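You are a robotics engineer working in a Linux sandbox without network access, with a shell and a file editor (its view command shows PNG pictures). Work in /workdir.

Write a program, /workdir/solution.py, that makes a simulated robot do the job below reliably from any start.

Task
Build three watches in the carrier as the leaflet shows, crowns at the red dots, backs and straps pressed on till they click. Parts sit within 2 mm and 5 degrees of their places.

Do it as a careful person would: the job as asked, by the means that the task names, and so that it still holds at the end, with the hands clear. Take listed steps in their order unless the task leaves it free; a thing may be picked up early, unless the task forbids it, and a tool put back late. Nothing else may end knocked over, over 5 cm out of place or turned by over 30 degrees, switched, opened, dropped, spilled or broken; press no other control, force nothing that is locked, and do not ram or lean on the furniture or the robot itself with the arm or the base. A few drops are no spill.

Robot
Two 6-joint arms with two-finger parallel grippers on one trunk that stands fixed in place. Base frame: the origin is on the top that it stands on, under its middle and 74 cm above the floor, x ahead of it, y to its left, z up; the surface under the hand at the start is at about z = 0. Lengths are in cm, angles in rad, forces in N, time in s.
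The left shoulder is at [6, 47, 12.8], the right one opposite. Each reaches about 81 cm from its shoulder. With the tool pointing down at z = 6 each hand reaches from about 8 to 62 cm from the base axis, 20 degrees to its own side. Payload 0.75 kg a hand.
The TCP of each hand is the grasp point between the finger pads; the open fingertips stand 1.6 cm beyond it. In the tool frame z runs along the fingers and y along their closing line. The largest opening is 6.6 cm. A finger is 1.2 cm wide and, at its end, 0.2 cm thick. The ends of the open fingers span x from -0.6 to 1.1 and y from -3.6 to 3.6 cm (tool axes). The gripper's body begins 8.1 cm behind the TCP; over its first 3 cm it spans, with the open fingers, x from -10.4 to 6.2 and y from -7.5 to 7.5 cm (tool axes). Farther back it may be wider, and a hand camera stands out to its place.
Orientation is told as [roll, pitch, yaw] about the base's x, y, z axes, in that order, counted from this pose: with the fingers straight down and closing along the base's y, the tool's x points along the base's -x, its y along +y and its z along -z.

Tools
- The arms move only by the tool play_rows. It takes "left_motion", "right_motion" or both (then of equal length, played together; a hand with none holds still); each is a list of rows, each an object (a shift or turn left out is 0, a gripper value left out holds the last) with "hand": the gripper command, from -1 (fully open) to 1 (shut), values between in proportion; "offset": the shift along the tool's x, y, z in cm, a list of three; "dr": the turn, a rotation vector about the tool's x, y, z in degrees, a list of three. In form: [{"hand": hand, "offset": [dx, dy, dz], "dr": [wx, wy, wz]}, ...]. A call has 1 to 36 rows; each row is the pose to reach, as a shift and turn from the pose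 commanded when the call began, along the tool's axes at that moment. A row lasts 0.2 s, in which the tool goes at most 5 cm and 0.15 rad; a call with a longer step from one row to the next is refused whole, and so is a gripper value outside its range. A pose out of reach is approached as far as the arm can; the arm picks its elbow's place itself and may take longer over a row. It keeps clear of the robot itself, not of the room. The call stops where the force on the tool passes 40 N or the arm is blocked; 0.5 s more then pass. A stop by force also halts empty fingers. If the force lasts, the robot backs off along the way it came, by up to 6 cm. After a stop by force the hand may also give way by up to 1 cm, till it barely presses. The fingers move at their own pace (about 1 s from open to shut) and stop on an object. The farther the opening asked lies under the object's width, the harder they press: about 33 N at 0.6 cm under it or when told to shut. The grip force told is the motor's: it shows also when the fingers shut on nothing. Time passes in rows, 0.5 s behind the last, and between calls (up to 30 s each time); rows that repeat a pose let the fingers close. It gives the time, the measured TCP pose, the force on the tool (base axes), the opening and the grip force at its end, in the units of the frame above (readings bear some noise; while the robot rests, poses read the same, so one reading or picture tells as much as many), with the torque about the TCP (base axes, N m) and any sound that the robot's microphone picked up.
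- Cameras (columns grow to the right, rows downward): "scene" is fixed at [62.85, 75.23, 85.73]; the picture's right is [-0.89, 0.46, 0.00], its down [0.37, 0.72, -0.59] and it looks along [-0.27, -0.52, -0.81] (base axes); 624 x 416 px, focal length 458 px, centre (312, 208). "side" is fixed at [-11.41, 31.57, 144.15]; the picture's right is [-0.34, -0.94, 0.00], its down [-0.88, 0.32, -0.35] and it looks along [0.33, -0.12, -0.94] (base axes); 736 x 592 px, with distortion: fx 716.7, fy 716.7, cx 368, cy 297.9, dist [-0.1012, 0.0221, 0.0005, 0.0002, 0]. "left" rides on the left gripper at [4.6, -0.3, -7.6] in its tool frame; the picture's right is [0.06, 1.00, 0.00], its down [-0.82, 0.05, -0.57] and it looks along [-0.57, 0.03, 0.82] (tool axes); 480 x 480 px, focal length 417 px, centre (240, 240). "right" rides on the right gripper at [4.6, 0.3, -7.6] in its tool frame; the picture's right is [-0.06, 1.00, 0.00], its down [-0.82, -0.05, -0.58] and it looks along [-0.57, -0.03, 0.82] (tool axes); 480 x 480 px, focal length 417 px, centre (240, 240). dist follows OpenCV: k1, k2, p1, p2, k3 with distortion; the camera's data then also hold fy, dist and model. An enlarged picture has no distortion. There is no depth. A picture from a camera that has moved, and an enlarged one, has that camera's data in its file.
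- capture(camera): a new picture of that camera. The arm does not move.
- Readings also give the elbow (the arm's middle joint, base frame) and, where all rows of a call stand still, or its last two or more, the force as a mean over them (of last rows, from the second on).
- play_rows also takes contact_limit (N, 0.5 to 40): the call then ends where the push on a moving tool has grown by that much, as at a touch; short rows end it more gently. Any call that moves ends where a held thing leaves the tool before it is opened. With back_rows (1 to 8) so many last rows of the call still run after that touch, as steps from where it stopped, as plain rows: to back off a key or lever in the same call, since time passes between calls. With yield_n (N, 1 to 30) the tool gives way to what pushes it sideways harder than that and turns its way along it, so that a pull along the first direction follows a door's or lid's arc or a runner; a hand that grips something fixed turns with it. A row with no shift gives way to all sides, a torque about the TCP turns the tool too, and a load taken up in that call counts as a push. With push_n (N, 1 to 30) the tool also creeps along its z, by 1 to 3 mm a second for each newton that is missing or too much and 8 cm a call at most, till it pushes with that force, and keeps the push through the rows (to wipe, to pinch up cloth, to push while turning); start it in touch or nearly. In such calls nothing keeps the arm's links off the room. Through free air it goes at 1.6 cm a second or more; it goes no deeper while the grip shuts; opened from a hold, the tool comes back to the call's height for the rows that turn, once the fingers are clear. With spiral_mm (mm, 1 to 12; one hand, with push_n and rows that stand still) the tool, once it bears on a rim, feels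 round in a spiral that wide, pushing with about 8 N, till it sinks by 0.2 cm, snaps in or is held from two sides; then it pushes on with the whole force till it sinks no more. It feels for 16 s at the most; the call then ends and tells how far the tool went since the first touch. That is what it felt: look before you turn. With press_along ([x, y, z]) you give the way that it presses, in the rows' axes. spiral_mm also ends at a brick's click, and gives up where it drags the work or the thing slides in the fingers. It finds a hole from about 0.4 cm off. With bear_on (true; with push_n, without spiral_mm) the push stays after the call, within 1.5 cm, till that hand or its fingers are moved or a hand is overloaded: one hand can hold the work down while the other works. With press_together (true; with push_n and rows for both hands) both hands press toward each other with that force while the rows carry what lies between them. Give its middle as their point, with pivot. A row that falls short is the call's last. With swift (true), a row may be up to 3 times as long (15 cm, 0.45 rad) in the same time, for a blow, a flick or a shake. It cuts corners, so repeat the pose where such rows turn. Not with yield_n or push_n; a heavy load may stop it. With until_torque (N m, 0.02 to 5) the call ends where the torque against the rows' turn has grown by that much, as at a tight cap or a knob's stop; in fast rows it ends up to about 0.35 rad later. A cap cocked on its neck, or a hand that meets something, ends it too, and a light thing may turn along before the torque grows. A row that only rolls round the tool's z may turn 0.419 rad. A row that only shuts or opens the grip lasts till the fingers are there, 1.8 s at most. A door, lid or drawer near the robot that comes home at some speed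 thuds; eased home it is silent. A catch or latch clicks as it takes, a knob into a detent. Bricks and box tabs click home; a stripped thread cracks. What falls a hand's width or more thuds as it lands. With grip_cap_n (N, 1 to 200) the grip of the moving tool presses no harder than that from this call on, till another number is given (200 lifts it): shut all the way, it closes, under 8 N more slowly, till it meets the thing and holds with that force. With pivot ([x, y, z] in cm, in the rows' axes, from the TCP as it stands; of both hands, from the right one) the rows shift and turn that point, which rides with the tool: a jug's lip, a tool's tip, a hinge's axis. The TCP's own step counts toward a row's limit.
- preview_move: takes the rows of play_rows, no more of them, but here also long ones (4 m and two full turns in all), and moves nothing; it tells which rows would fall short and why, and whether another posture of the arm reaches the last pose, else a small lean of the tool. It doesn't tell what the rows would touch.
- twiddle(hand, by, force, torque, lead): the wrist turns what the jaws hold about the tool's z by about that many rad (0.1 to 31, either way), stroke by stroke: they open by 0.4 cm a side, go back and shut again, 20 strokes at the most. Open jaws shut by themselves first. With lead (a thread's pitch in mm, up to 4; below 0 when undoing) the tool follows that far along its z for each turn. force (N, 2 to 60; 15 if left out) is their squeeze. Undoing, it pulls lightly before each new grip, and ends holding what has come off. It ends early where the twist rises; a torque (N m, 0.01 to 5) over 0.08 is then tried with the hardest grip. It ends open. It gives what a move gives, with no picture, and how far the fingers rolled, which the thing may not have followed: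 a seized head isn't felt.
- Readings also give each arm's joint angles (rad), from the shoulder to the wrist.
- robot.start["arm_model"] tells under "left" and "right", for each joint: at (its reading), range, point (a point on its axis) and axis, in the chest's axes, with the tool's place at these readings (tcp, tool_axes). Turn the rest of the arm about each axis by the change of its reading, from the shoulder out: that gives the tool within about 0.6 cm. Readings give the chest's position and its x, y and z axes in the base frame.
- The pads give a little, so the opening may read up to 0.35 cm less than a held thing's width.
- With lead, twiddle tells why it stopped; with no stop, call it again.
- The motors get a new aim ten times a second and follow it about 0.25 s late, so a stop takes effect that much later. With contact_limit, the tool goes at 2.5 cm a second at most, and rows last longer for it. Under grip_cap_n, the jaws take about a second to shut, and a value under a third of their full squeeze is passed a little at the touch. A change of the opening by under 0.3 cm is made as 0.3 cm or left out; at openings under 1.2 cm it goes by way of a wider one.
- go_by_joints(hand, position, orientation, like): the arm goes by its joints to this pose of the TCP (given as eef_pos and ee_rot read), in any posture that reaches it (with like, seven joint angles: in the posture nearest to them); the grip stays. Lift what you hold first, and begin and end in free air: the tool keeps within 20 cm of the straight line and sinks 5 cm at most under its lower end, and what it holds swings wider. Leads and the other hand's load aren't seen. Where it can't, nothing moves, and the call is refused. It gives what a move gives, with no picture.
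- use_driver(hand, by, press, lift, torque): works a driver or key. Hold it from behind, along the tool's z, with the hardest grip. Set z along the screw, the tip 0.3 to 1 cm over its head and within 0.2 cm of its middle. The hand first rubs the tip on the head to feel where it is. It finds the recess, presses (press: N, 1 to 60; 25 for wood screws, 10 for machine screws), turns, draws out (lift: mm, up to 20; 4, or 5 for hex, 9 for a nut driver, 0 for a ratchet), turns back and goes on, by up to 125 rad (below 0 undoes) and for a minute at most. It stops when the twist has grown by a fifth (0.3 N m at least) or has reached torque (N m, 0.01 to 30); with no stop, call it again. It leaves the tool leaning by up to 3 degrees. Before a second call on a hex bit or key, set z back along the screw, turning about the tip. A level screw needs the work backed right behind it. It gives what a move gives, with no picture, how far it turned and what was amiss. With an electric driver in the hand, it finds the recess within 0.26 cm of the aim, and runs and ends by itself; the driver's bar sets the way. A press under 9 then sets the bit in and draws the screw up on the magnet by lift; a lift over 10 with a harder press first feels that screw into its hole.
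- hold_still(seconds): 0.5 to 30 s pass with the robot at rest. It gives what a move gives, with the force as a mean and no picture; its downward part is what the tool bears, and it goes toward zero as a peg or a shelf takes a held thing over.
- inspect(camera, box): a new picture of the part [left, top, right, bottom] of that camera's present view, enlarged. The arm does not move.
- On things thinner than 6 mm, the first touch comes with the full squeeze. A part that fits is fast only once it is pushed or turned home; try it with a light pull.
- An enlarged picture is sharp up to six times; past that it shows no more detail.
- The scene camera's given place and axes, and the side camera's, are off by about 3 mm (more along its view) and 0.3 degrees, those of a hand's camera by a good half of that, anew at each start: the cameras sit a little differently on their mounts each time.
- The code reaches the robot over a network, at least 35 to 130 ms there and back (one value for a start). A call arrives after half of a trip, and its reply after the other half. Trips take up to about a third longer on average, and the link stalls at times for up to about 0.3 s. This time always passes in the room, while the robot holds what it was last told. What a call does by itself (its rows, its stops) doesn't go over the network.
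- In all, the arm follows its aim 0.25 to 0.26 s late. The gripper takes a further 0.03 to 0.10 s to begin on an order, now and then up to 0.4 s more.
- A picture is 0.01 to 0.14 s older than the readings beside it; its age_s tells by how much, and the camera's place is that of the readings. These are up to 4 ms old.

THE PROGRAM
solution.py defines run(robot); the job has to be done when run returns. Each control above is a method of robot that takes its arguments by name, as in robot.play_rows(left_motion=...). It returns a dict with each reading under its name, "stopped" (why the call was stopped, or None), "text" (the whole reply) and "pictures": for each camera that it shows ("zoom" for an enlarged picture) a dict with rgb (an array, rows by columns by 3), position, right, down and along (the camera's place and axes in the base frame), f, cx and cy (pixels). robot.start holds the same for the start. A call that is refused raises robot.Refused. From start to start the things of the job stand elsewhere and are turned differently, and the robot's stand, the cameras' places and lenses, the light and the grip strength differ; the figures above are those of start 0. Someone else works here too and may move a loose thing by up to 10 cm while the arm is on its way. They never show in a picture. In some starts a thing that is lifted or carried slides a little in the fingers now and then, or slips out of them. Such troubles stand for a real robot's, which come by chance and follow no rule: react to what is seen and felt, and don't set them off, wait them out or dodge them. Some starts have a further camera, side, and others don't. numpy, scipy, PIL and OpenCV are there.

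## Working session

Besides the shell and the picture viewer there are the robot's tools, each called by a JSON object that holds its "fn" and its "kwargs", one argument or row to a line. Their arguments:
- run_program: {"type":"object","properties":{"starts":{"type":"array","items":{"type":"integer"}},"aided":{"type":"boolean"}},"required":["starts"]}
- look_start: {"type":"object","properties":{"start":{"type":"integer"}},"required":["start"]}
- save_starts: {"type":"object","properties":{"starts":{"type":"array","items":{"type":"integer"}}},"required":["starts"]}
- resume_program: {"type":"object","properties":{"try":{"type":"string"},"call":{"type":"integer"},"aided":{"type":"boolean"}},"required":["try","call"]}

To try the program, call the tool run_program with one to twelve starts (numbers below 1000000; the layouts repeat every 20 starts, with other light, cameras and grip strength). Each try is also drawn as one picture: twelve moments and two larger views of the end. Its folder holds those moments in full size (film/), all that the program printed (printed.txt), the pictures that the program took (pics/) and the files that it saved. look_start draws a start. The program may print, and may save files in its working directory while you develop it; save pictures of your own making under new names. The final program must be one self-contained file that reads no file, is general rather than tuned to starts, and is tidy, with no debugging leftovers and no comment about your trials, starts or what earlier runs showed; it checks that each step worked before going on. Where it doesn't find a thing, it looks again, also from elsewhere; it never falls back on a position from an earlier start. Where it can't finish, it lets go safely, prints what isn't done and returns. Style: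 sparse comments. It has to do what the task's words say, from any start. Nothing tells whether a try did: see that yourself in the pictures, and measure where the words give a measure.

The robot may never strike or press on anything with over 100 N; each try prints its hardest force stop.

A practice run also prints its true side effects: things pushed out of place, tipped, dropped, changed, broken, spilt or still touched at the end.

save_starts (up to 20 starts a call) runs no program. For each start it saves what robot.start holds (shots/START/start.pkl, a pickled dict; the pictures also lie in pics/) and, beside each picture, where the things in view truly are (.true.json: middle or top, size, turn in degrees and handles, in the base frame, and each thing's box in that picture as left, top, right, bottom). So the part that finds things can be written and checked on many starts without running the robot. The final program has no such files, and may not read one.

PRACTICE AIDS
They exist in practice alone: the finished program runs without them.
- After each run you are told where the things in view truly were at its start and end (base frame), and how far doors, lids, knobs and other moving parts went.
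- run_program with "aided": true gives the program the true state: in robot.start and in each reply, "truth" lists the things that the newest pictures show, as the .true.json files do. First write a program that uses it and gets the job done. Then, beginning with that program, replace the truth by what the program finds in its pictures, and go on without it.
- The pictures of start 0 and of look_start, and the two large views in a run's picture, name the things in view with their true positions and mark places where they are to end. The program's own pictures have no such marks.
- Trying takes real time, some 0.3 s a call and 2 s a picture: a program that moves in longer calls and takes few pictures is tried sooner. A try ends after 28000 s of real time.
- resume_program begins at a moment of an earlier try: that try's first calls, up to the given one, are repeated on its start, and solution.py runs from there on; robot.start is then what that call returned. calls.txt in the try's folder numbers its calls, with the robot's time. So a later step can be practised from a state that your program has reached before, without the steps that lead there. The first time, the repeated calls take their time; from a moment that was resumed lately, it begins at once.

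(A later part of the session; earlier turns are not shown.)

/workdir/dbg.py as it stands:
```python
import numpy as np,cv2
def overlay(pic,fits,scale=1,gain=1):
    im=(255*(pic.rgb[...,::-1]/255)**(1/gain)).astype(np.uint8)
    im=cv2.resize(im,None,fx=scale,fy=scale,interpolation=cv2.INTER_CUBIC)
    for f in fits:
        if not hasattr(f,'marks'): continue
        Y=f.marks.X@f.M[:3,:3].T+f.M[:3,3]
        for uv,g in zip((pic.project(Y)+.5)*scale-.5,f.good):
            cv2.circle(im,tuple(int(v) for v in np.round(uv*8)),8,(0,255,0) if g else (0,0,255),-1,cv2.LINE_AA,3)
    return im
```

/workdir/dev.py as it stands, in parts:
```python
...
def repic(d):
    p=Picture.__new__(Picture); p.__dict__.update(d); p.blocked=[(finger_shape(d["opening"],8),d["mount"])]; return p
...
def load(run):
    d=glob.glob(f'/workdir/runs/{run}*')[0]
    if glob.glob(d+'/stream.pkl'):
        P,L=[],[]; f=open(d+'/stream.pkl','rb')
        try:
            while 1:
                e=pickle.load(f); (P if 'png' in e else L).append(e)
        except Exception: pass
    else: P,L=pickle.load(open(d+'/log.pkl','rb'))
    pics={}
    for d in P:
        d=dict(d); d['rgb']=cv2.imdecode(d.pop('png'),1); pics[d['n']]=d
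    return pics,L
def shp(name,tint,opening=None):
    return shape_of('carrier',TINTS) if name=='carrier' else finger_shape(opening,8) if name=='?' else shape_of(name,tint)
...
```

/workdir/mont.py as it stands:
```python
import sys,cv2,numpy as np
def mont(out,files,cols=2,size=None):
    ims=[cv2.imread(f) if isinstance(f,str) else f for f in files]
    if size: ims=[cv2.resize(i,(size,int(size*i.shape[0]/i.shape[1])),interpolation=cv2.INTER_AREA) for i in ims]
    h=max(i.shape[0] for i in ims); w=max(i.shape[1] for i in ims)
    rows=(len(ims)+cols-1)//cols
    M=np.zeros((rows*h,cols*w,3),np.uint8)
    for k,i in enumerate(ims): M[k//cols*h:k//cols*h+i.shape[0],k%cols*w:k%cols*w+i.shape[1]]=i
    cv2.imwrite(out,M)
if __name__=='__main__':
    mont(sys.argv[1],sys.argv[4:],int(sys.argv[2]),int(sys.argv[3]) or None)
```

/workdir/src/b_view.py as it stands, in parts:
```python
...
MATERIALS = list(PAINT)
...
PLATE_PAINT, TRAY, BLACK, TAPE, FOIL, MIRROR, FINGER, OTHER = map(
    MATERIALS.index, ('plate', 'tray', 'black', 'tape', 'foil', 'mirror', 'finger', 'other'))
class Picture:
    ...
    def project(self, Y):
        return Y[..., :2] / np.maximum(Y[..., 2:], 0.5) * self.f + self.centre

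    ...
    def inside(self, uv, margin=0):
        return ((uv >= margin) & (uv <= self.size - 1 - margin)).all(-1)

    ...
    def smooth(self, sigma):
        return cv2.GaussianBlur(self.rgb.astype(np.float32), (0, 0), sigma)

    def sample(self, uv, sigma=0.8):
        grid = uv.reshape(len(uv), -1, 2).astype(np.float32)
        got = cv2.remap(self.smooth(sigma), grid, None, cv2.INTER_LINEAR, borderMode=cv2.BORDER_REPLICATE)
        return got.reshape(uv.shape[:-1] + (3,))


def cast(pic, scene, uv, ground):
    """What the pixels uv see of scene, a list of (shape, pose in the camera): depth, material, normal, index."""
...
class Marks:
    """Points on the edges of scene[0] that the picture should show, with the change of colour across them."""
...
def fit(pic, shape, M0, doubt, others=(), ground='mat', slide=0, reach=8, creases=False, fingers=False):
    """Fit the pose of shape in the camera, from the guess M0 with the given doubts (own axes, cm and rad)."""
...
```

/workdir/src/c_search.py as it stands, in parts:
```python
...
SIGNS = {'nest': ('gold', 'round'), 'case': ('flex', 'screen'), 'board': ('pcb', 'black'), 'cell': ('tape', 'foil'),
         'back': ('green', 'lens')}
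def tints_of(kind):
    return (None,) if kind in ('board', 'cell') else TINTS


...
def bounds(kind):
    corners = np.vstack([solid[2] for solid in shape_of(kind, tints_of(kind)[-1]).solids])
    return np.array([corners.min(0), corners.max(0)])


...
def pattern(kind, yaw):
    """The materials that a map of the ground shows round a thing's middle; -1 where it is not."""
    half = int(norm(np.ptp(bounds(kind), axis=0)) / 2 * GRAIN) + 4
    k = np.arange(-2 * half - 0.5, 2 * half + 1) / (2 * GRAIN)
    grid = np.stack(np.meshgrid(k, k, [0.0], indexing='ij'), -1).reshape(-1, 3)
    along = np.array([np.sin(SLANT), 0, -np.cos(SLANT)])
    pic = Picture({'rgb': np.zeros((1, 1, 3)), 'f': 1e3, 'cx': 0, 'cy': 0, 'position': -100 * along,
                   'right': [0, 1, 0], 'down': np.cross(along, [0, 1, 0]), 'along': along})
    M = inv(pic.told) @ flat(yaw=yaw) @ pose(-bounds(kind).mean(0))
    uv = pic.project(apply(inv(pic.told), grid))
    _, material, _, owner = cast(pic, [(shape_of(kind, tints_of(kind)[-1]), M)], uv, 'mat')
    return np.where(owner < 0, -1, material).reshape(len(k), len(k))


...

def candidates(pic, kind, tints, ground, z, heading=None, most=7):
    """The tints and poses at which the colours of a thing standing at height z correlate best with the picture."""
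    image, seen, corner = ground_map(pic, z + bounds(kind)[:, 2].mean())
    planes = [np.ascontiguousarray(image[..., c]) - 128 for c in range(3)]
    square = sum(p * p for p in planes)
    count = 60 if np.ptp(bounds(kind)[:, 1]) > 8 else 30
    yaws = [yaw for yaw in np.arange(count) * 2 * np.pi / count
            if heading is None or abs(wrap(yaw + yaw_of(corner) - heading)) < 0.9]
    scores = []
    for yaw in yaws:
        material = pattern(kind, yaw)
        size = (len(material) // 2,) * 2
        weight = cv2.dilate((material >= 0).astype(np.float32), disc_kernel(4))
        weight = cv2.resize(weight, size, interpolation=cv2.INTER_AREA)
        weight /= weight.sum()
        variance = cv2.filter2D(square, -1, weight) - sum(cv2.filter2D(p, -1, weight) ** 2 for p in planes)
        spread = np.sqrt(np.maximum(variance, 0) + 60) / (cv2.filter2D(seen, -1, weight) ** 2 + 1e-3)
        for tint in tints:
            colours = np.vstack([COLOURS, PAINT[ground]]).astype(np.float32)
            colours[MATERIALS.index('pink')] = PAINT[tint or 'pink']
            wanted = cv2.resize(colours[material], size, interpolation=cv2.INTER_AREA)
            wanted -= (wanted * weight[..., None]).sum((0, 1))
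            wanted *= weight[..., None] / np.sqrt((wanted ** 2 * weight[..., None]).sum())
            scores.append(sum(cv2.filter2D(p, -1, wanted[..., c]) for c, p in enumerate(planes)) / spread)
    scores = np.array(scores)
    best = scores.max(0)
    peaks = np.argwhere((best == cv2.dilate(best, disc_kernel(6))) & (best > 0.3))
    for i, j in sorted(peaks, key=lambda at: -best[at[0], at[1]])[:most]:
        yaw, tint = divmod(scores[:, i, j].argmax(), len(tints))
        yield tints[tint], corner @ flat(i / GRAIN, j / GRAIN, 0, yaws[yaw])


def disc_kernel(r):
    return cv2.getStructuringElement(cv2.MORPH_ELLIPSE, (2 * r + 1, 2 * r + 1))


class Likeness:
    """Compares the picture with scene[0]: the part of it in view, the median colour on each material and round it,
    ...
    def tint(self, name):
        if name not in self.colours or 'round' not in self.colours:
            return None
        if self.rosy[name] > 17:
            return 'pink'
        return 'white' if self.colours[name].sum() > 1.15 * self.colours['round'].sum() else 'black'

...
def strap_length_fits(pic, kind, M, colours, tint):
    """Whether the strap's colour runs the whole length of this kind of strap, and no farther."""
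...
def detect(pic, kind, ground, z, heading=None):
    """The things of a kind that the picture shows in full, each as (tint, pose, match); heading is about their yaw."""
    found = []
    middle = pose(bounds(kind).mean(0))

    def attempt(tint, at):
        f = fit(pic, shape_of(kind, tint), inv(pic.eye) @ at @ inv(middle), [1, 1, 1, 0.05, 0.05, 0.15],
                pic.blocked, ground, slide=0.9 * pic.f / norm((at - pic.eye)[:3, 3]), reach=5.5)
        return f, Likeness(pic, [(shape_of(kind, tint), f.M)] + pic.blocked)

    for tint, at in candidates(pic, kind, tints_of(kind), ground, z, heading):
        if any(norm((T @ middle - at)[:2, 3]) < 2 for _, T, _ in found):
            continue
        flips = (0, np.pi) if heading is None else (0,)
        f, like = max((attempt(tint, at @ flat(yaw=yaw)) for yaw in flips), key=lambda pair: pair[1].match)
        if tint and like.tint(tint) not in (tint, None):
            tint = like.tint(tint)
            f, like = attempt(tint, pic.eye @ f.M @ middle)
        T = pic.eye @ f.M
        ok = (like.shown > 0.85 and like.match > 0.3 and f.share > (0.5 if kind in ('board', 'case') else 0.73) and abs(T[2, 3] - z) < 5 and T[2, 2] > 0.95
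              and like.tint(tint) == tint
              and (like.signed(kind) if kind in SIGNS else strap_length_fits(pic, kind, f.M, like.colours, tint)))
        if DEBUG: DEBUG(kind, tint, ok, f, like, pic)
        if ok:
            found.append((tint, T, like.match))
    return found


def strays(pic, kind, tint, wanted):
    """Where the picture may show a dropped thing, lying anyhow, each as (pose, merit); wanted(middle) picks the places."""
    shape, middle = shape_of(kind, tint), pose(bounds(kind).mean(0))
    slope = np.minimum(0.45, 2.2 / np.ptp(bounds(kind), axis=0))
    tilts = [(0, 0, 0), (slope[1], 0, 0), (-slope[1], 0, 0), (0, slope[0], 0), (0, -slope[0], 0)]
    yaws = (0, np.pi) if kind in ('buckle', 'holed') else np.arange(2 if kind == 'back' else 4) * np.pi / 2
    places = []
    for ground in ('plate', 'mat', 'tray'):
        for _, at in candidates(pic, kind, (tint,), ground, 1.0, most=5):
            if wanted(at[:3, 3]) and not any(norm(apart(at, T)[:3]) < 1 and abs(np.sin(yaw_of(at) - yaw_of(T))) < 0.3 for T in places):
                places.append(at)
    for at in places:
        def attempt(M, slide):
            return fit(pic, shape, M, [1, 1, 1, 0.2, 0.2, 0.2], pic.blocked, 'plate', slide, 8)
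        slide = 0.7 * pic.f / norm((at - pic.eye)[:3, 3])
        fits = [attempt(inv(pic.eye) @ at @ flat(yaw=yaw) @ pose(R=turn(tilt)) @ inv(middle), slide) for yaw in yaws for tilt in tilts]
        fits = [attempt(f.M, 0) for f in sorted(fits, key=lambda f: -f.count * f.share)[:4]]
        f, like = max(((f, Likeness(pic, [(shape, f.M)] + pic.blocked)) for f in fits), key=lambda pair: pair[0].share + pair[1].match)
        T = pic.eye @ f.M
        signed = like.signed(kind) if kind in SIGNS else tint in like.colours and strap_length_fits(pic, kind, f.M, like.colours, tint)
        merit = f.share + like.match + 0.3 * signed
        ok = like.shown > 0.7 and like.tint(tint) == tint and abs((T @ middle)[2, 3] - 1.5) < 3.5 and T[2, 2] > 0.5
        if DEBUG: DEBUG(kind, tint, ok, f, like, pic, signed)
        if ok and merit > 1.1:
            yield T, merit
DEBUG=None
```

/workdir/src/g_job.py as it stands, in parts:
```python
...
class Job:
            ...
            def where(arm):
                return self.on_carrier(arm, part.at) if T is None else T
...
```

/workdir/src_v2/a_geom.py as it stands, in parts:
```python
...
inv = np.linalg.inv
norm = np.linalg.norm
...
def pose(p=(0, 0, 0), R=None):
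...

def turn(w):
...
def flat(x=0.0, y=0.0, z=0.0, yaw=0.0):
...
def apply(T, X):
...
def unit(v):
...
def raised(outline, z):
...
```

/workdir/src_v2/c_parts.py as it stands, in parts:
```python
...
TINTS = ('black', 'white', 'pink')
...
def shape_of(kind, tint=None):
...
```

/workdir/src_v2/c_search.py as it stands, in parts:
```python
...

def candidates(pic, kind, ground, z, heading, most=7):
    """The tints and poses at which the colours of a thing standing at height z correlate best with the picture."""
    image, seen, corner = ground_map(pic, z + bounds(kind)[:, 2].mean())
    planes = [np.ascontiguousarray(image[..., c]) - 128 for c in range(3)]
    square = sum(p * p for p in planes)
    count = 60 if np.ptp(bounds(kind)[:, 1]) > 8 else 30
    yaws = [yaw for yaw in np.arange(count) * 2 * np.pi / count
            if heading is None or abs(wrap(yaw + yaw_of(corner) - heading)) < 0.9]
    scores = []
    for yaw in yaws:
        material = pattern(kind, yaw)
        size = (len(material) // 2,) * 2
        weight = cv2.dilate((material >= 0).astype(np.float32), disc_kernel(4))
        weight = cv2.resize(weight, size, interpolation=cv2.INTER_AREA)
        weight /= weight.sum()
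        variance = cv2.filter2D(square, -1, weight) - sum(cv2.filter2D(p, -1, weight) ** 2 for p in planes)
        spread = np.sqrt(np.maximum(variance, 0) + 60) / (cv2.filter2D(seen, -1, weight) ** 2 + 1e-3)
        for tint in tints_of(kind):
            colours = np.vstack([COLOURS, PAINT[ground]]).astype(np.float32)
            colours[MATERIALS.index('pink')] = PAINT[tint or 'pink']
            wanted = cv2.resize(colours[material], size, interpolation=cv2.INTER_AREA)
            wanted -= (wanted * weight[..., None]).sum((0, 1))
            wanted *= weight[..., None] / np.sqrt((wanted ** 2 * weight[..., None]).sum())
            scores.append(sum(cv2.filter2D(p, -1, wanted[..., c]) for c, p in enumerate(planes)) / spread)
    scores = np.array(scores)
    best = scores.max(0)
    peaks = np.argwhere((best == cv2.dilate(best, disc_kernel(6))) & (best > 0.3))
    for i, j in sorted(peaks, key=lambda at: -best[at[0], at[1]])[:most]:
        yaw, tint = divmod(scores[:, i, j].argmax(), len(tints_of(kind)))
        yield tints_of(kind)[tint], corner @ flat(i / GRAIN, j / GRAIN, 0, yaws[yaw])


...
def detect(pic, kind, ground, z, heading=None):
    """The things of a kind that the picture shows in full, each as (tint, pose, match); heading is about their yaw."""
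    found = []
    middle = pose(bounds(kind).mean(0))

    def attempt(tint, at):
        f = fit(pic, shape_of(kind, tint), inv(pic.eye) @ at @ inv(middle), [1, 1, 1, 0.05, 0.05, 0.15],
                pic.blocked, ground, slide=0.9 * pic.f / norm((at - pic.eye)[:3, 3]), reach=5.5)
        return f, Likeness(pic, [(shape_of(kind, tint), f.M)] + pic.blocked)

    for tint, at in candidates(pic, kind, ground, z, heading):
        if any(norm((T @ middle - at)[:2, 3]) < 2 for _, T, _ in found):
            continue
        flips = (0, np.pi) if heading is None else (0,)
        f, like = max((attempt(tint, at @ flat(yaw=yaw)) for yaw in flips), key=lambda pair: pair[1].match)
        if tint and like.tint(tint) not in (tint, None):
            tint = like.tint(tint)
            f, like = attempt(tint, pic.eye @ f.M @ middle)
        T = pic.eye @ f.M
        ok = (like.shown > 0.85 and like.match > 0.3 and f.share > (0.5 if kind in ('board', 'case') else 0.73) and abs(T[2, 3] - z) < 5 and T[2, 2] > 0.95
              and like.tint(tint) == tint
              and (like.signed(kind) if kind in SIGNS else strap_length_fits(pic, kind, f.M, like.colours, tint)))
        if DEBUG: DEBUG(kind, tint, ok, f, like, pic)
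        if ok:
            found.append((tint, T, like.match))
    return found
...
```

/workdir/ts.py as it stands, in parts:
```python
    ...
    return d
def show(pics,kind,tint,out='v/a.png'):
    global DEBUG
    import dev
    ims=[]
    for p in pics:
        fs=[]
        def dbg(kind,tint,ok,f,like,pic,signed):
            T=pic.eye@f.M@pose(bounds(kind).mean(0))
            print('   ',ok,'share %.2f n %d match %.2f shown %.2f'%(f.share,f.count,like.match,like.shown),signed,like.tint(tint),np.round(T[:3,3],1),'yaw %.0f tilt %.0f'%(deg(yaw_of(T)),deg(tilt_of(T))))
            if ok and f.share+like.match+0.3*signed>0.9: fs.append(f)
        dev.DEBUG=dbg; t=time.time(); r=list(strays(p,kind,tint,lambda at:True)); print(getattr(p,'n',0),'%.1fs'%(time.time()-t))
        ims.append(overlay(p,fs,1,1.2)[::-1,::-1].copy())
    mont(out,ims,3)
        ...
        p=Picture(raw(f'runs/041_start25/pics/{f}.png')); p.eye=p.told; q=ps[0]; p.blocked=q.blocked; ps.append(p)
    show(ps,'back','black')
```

View /workdir/v/a.png

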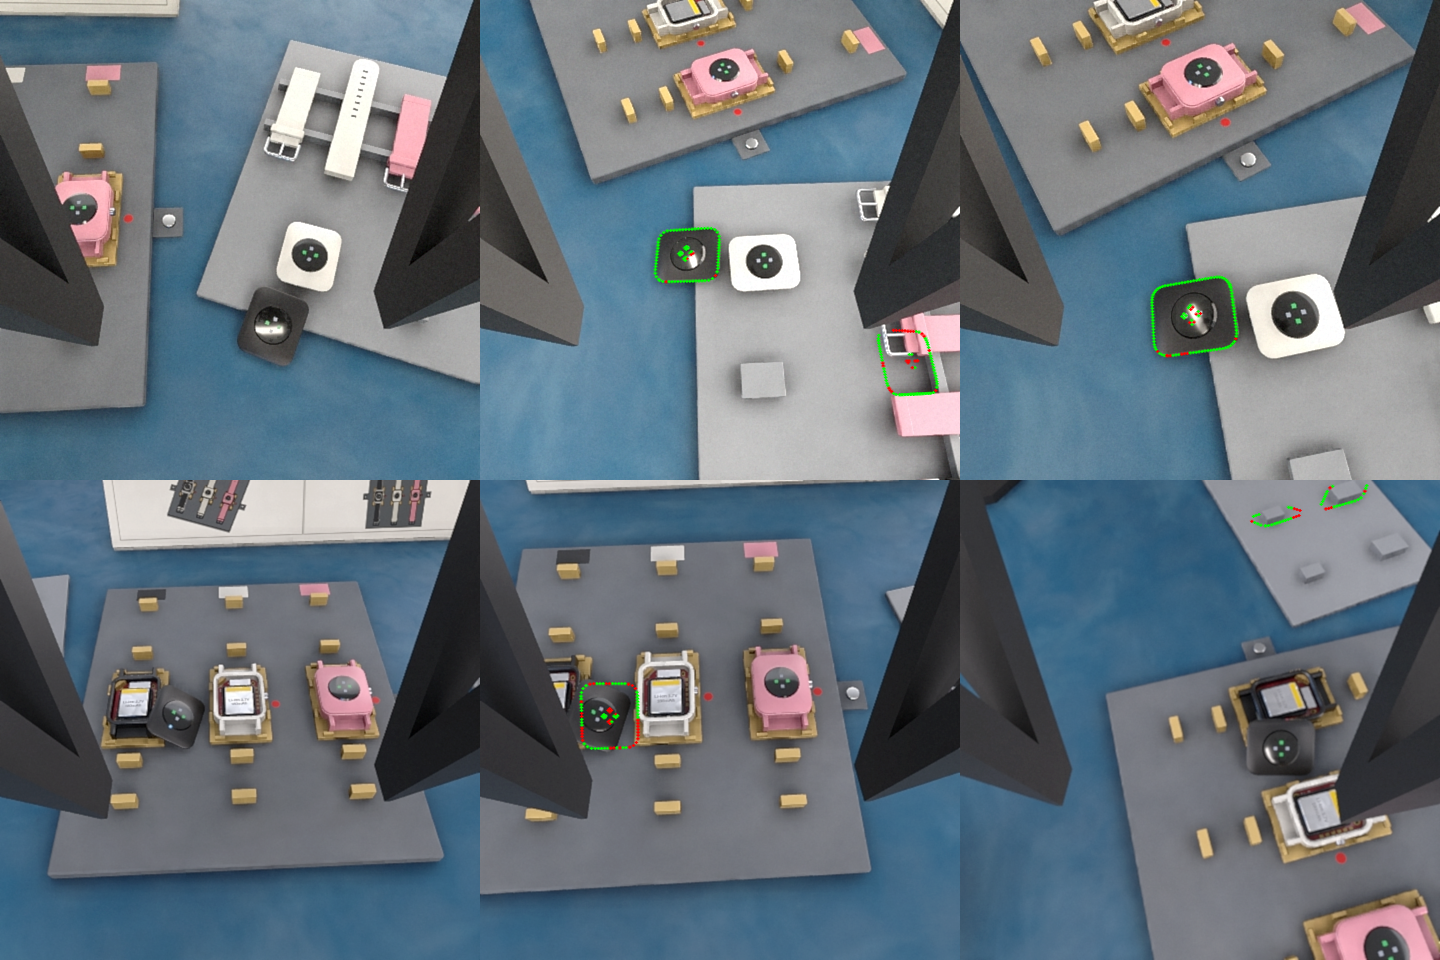

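```bash
cd /workdir && python - <<'P'
s=open('src/c_search.py').read()
def rep(a,b,n=1):
    global s
    assert s.count(a)==n,(a,s.count(a))
    s=s.replace(a,b)
rep("def candidates(pic, kind, tints, ground, z, heading=None, most=7):","def candidates(pic, kind, ground, z, heading, most=7):")
rep("        for tint in tints:\n            colours","        for tint in tints_of(kind):\n            colours")
rep("len(tints))\n        yield tints[tint],","len(tints_of(kind)))\n        yield tints_of(kind)[tint],")
rep("candidates(pic, kind, tints_of(kind), ground, z, heading):\n        if any","candidates(pic, kind, ground, z, heading):\n        if any")
s=s[:s.index("def strays(")].rstrip()+"\nDEBUG=None\n"
open('src/c_search.py','w').write(s)
P
cat > src/c_stray.py <<'P'


# ---------------------------------------------------------------- finding a dropped thing

FINE = 6.0
BEARINGS = 16


@lru_cache(None)
def outline(kind, tint):
    """A thing's marks as seen from above: their places round its middle, the way across them and their sort of edge."""
    pic = Picture({'rgb': np.zeros((400, 400, 3)), 'f': 1e3, 'cx': 200, 'cy': 200, 'position': (0, 0, 50),
                   'right': (1, 0, 0), 'down': (0, -1, 0), 'along': (0, 0, -1)})
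    middle = bounds(kind).mean(0)
    marks = Marks(pic, [(shape_of(kind, tint), inv(pic.told) @ pose(-middle))], 'plate')
    pick = np.arange(0, len(marks.X), len(marks.X) // 130 + 1)
    sign = np.where(marks.change[:, :1] < 0, -1, 1)
    sorts, sort = np.unique(np.round(2 * marks.change * sign)[pick] + 0.0, axis=0, return_inverse=True)
    return (marks.X - middle)[pick], raised(marks.across * [1, -1] * sign, 0)[pick], sort.ravel(), unit(sorts)


@lru_cache(None)
def attitudes(kind):
    """The turns in which a thing may come to lie."""
    size = np.ptp(bounds(kind), axis=0)
    steepest = np.minimum(0.65, 2.6 / size[1::-1])
    tilts = [(0, 0, 0)] + [(*(share * steepest * [np.cos(a), np.sin(a)]), 0)
                           for share, count in ((0.55, 6), (1, 8)) for a in np.arange(count) * 2 * np.pi / count]
    count = 4 * int(3 + 2 * size.max())
    return np.array([turn([0, 0, yaw]) @ turn(tilt) for yaw in np.arange(count) * 2 * np.pi / count for tilt in tilts])


def edge_maps(pic, corner, size, sorts):
    """For each sort of edge and each bearing, how clearly a map of the ground shows such an edge near each place."""
    k = np.arange(size) / FINE
    uv = pic.project(apply(inv(pic.eye) @ corner, np.stack(np.meshgrid(k, k, [0.0], indexing='ij'), -1)[:, :, 0]))
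    seen = pic.inside(uv) & (cast(pic, pic.blocked, uv.reshape(-1, 2), 'mat')[3] < 0).reshape(size, size)
    seen = cv2.erode(seen.astype(np.uint8), np.ones((5, 5)))
    slopes = np.stack(np.gradient(pic.sample(uv, 1.2), axis=(0, 1)), 2)
    angles = np.arange(BEARINGS) * 2 * np.pi / BEARINGS
    maps = []
    for change in sorts:
        slope = slopes @ change
        steep = norm(slope, axis=-1)
        clear = seen * np.tanh(steep / 14) * (steep / (norm(slopes, axis=(2, 3)) + 1))
        maps.append([cv2.dilate((100 * clear * np.maximum(unit(slope) @ [np.cos(a), np.sin(a)], 0) ** 6).astype(np.int16),
                                disc_kernel(1)) for a in angles])
    return maps


def likely_poses(pic, kind, tint, xy, reach, most=8):
    """The poses of a thing's middle, within reach of xy, at which its edges match the picture best."""
    X, across, sort, sorts = outline(kind, tint)
    rim, span = int(1.6 * FINE * norm(X, axis=1).max()) + 2, int(2 * reach * FINE)
    middle = np.array([*xy, 1.4])
    corner = pose(middle - np.array([1, 1, 0]) * (rim + span / 2) / FINE)
    maps = edge_maps(pic, corner, span + 2 * rim, sorts)
    ray = middle - pic.eye[:3, 3]
    onto = np.c_[np.eye(2), -ray[:2] / ray[2]]
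    best, which = np.zeros((span, span), np.int16), np.zeros((span, span), int)
    for index, R in enumerate(attitudes(kind)):
        at = np.clip(np.round(X @ (onto @ R).T * FINE).astype(int) + rim, 0, 2 * rim)
        way = across[:, :2] @ inv((onto @ R)[:, :2])
        bearing = np.round(np.arctan2(way[:, 1], way[:, 0]) / (2 * np.pi) * BEARINGS).astype(int)
        score = np.zeros_like(best)
        for (i, j), s, b in zip(at.tolist(), sort.tolist(), bearing.tolist()):
            score += maps[s][b][i:i + span, j:j + span]
        np.copyto(which, index, where=score > best)
        np.maximum(best, score, out=best)
    peaks = np.argwhere((best == cv2.dilate(best, disc_kernel(3))) & (best > 25 * len(X)))
    for i, j in sorted(peaks, key=lambda at: -best[at[0], at[1]])[:most]:
        if DEBUG: DEBUG.note = best[i, j] / len(X)
        yield corner @ pose(((i + rim) / FINE, (j + rim) / FINE, 0), attitudes(kind)[which[i, j]])


def strays(pic, kind, tint, xy, reach=11):
    """Where the picture may show a dropped thing, lying anyhow near xy, each as (pose, merit)."""
    shape, middle = shape_of(kind, tint), pose(bounds(kind).mean(0))
    for at in likely_poses(pic, kind, tint, xy, reach):
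        fits = [fit(pic, shape, inv(pic.eye) @ at @ flat(yaw=yaw) @ inv(middle), [1, 1, 1, 0.2, 0.2, 0.2], pic.blocked, 'plate',
                    0.3 * pic.f / norm((at - pic.eye)[:3, 3]), 5.5) for yaw in (0, np.pi)]
        f, like = max(((f, Likeness(pic, [(shape, f.M)] + pic.blocked)) for f in fits), key=lambda pair: pair[0].share + pair[1].match)
        T = pic.eye @ f.M
        signed = like.signed(kind) if kind in SIGNS else tint in like.colours and strap_length_fits(pic, kind, f.M, like.colours, tint)
        merit = f.share + like.match + 0.3 * signed
        ok = like.shown > 0.7 and like.tint(tint) == tint and abs((T @ middle)[2, 3] - 1.5) < 3.5 and T[2, 2] > 0.5
        if DEBUG: DEBUG(kind, tint, ok, f, like, pic, signed)
        if ok and merit > 1.1:
            yield T, merit
P
python - <<'P'
s=open('/workdir/ts.py').read()
s=s.replace("def show(pics,kind,tint,out","def show(pics,kind,tint,xys,out").replace("for p in pics:\n        fs","for p,xy in zip(pics,xys):\n        fs").replace("lambda at:True","xy")
s=s.replace("print('   ',ok,","print('   %.0f'%dbg.note,ok,").replace("show(ps,'back','black')","show(ps,'back','black',[(27,-18)]*3+[(28,2)]*3)")
open('/workdir/ts.py','w').write(s)
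P
python ts.py | awk '/s$/{print; n=0; next} n++<3'
```

```text
   65 True share 0.87 n 106 match 0.17 shown 1.00 True black [ 27.  -20.6   0.9] yaw 65 tilt 1
   55 True share 0.49 n 40 match 0.37 shown 1.00 False black [ 28.3 -21.2   1.1] yaw -18 tilt 38
   50 True share 0.50 n 27 match 0.23 shown 1.00 True black [ 31.7 -23.2   1.6] yaw -24 tilt 35
194 0.5s
   68 True share 0.96 n 89 match 0.23 shown 1.00 True black [ 27.3 -20.3   0.8] yaw 64 tilt 14
   53 False share 0.40 n 37 match 0.01 shown 1.00 False white [ 32.  -23.5   1.2] yaw -110 tilt 24
   52 False share 0.54 n 36 match -0.12 shown 1.00 False white [ 32.4 -23.5   1.4] yaw -16 tilt 30
198 0.5s
   66 True share 0.71 n 100 match 0.27 shown 1.00 True black [ 27.  -20.4   1.3] yaw 62 tilt 22
   52 True share 0.51 n 50 match 0.11 shown 1.00 False black [ 31.9 -23.    1.3] yaw -14 tilt 37
   51 False share 0.38 n 40 match -0.19 shown 1.00 False white [ 30.9 -22.8   1.5] yaw -6 tilt 31
201 0.5s
   78 True share 0.92 n 55 match 0.15 shown 1.00 False black [32.1 -1.5  1.4] yaw -91 tilt 6
   66 True share 0.92 n 24 match 0.08 shown 1.00 False black [33.4 -1.5  1.4] yaw -90 tilt 35
   57 True share 0.88 n 22 match -0.04 shown 1.00 False black [33.3  6.8  1.3] yaw -82 tilt 36
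0 0.5s
   78 True share 0.84 n 65 match 0.12 shown 1.00 False black [31.5 -1.7  1. ] yaw 90 tilt 10
   56 True share 0.77 n 62 match 0.27 shown 1.00 True black [29.5  3.   1.3] yaw -116 tilt 31
   50 True share 0.74 n 40 match 0.09 shown 1.00 False black [27.8 -9.4  1.3] yaw 9 tilt 33
0 0.5s
   60 True share 0.67 n 49 match 0.15 shown 0.88 False black [30.9  0.5  1.5] yaw 176 tilt 35
   58 True share 0.72 n 55 match -0.08 shown 1.00 False black [30.3  9.2  1.4] yaw -95 tilt 18
   57 True share 0.67 n 39 match 0.16 shown 1.00 False black [29.2  4.9  1.4] yaw 164 tilt 32
0 0.5s
```

View /workdir/v/a.png

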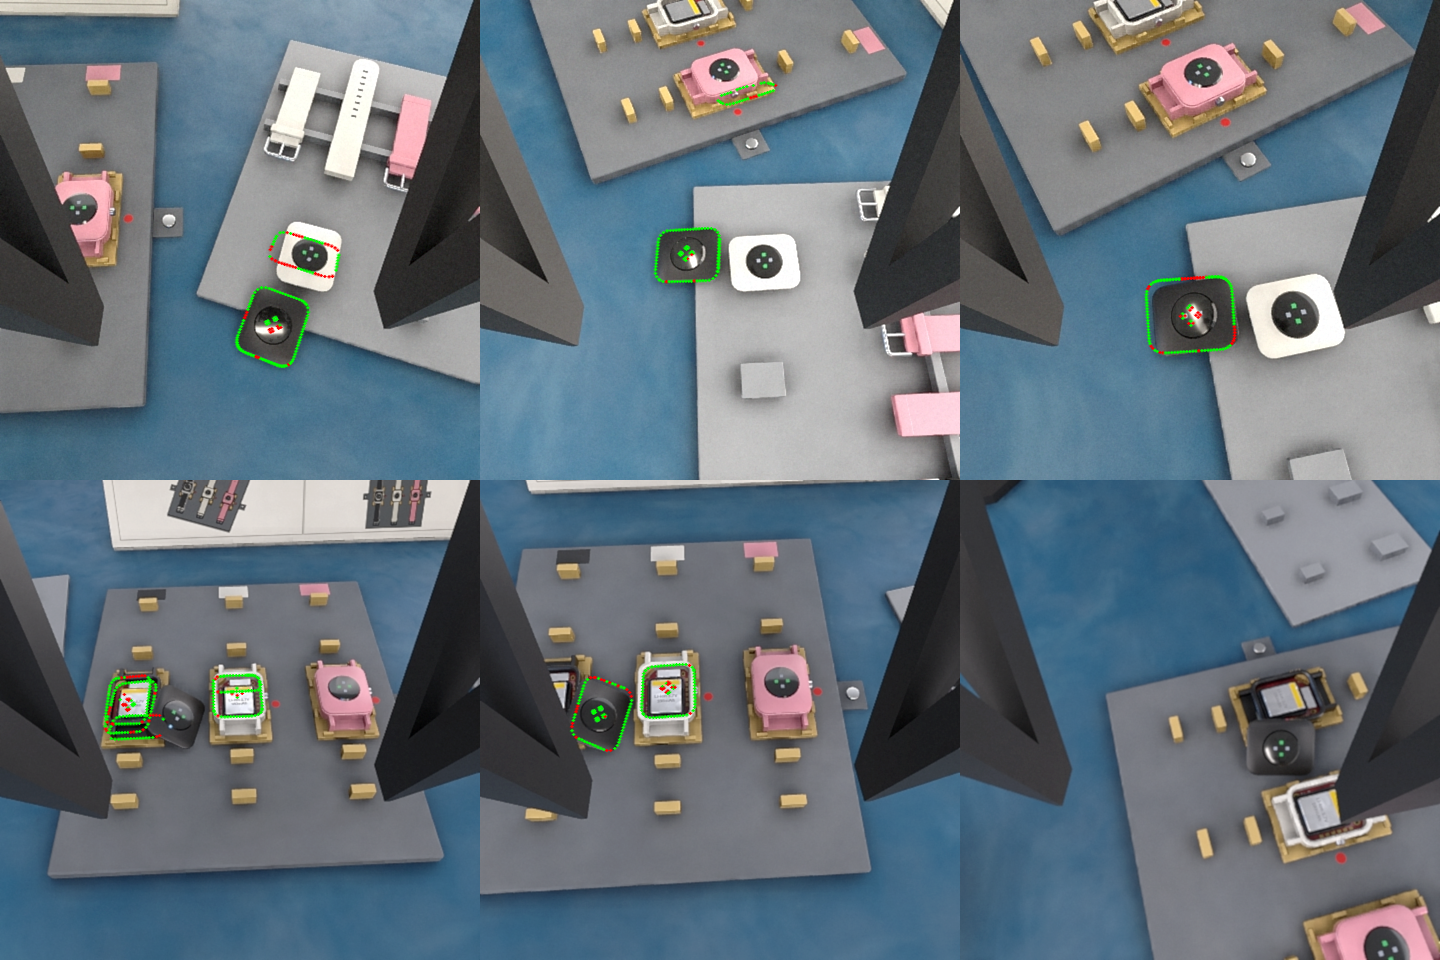

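```bash
cd /workdir && cat > col.py <<'P'
from dev import *
rng=np.random.default_rng(0)
def feats(p):
    im=p.smooth(0.8)+6
    L=im.mean(-1); small=cv2.resize(np.clip(L,0,255).astype(np.uint8),(120,120),interpolation=cv2.INTER_AREA)
    return im,L
S={}
for run in sys.argv[1:]:
  for d in sorted(glob.glob(f'runs/{run}*')):
    pics,L=load(d[5:]); per={}
    es=[e for e in L if e['share']>0.75 and e['name'] not in('?',) and pics[e['n']]['f']<600]
    for e in es[::4]:
        p=repic(pics[e['n']])
        if e['name']=='carrier': continue
        scene=[(shp(e['name'],e['tint']),e['M'])]+[(shp(n,t,e['opening']),M) for n,t,M in e['others']]
        uv=np.stack(np.meshgrid(np.arange(2,478,3.),np.arange(200,478,3.)),-1)
        dep,mat,nor,own=[a.reshape(uv.shape[:2]+a.shape[1:]) for a in cast(p,scene,uv.reshape(-1,2),e['ground'])]
        rgb=p.sample(uv)+6; lum=rgb.mean(-1); car=[k for k,(s,_) in enumerate(scene) if s is shape_of('carrier',TINTS)]
        ground=(mat==PLATE_PAINT)&(own>0) if car else own<0
        if ground.sum()<200: continue
        ref=np.median(lum[ground]); up=np.abs(nor@e['M'][:3,2])>0.8
        for k,name in enumerate(MATERIALS):
            m=(mat==k)&up&((own==0)|(np.isin(own,car)&(name in('gold','plate')))|((own<0)&(not car)))
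            m=cv2.erode(m.astype(np.uint8),np.ones((3,3)) if name not in('green','diode','pcb') else np.ones((2,2)))>0
            if m.sum()<2: continue
            c=rgb[m][rng.integers(m.sum(),size=20)]
            F=np.c_[np.log(c[:,0]/c[:,1]),np.log(c[:,2]/c[:,1]),np.log(c.mean(1)/ref),c.mean(1)]
            S.setdefault((name,'plate' if car else e['ground']),[]).append(F)
for k in sorted(S):
    F=np.vstack(S[k]); q=np.percentile(F,[5,50,95],axis=0)
    print('%-14s %4d'%('/'.join(k),len(F)//20),' | '.join('%5.2f %5.2f %5.2f'%tuple(q[:,i]) for i in range(3)),'| %3.0f %3.0f %3.0f'%tuple(q[:,3]))
P
python col.py 042
```

```text
black/mat         3 -0.08 -0.04  0.03 | -0.01  0.05  0.08 | -2.26 -0.88 -0.49 |  14  40  81
black/plate      54 -0.09 -0.01  0.06 | -0.03  0.00  0.16 | -1.63 -0.57 -0.10 |  21  60  97
black/tray       13 -0.09 -0.00  0.04 | -0.03  0.03  0.15 | -1.66 -0.72 -0.24 |  33  77 121
gold/plate      129  0.10  0.16  0.26 | -0.65 -0.42 -0.26 | -0.39  0.30  0.57 |  68 141 201
green/plate       2 -1.34 -1.24 -1.03 | -0.72 -0.68 -0.58 | -0.40 -0.26 -0.22 |  56  67  73
lens/plate       10 -0.11 -0.06  0.03 | -0.07  0.01  0.11 | -2.26 -1.52 -1.14 |   9  24  33
lens/tray         5 -0.11 -0.06  0.03 | -0.05  0.08  0.14 | -2.48 -1.61 -1.27 |  10  25  36
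mat/mat          12 -0.68 -0.48 -0.01 | -0.01  0.24  0.32 | -0.39  0.01  0.41 |  60  93 188
pcb/plate        15  0.10  0.46  0.93 | -0.29  0.02  0.21 | -0.99  0.09  0.49 |  47 125 188
pcb/tray          5  0.09  0.52  1.47 | -0.26  0.07  0.29 | -1.00  0.03  0.48 |  70 103 162
pink/mat          3  0.31  0.46  0.71 |  0.07  0.11  0.20 | -0.08  0.67  0.93 |  72 164 190
pink/plate       21  0.33  0.43  0.72 |  0.06  0.12  0.21 | -0.44  0.35  0.56 |  69 150 187
pink/tray         9  0.29  0.38  0.45 |  0.05  0.08  0.21 | -0.02  0.21  0.32 | 126 193 212
plate/plate     142 -0.10 -0.05  0.03 |  0.01  0.04  0.15 | -0.28  0.01  0.11 |  74 105 131
screen/mat        4 -0.03  0.01  0.09 | -0.00  0.05  0.09 | -0.21  0.12  0.22 |  88  94 116
screen/plate      9 -0.03  0.01  0.20 | -0.01  0.05  0.09 | -0.50 -0.27  0.11 |  67  84 106
steel/plate      14 -0.05 -0.00  0.01 | -0.01 -0.00  0.07 |  0.67  0.81  0.97 | 240 257 261
steel/tray        5 -0.05  0.00  0.01 | -0.00  0.02  0.08 |  0.06  0.73  1.00 | 193 223 258
tray/tray        39 -0.57 -0.10  0.02 | -0.03  0.11  0.30 | -0.69  0.00  0.33 |  66 142 210
white/mat         2 -0.00  0.02  0.04 | -0.06 -0.05 -0.01 |  0.30  0.36  0.61 | 119 216 260
white/plate      32 -0.06 -0.00  0.08 | -0.09 -0.04  0.07 | -0.20  0.65  0.90 |  86 186 243
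white/tray        8 -0.06 -0.01  0.03 | -0.06 -0.04  0.07 |  0.31  0.41  0.58 | 185 227 259
```

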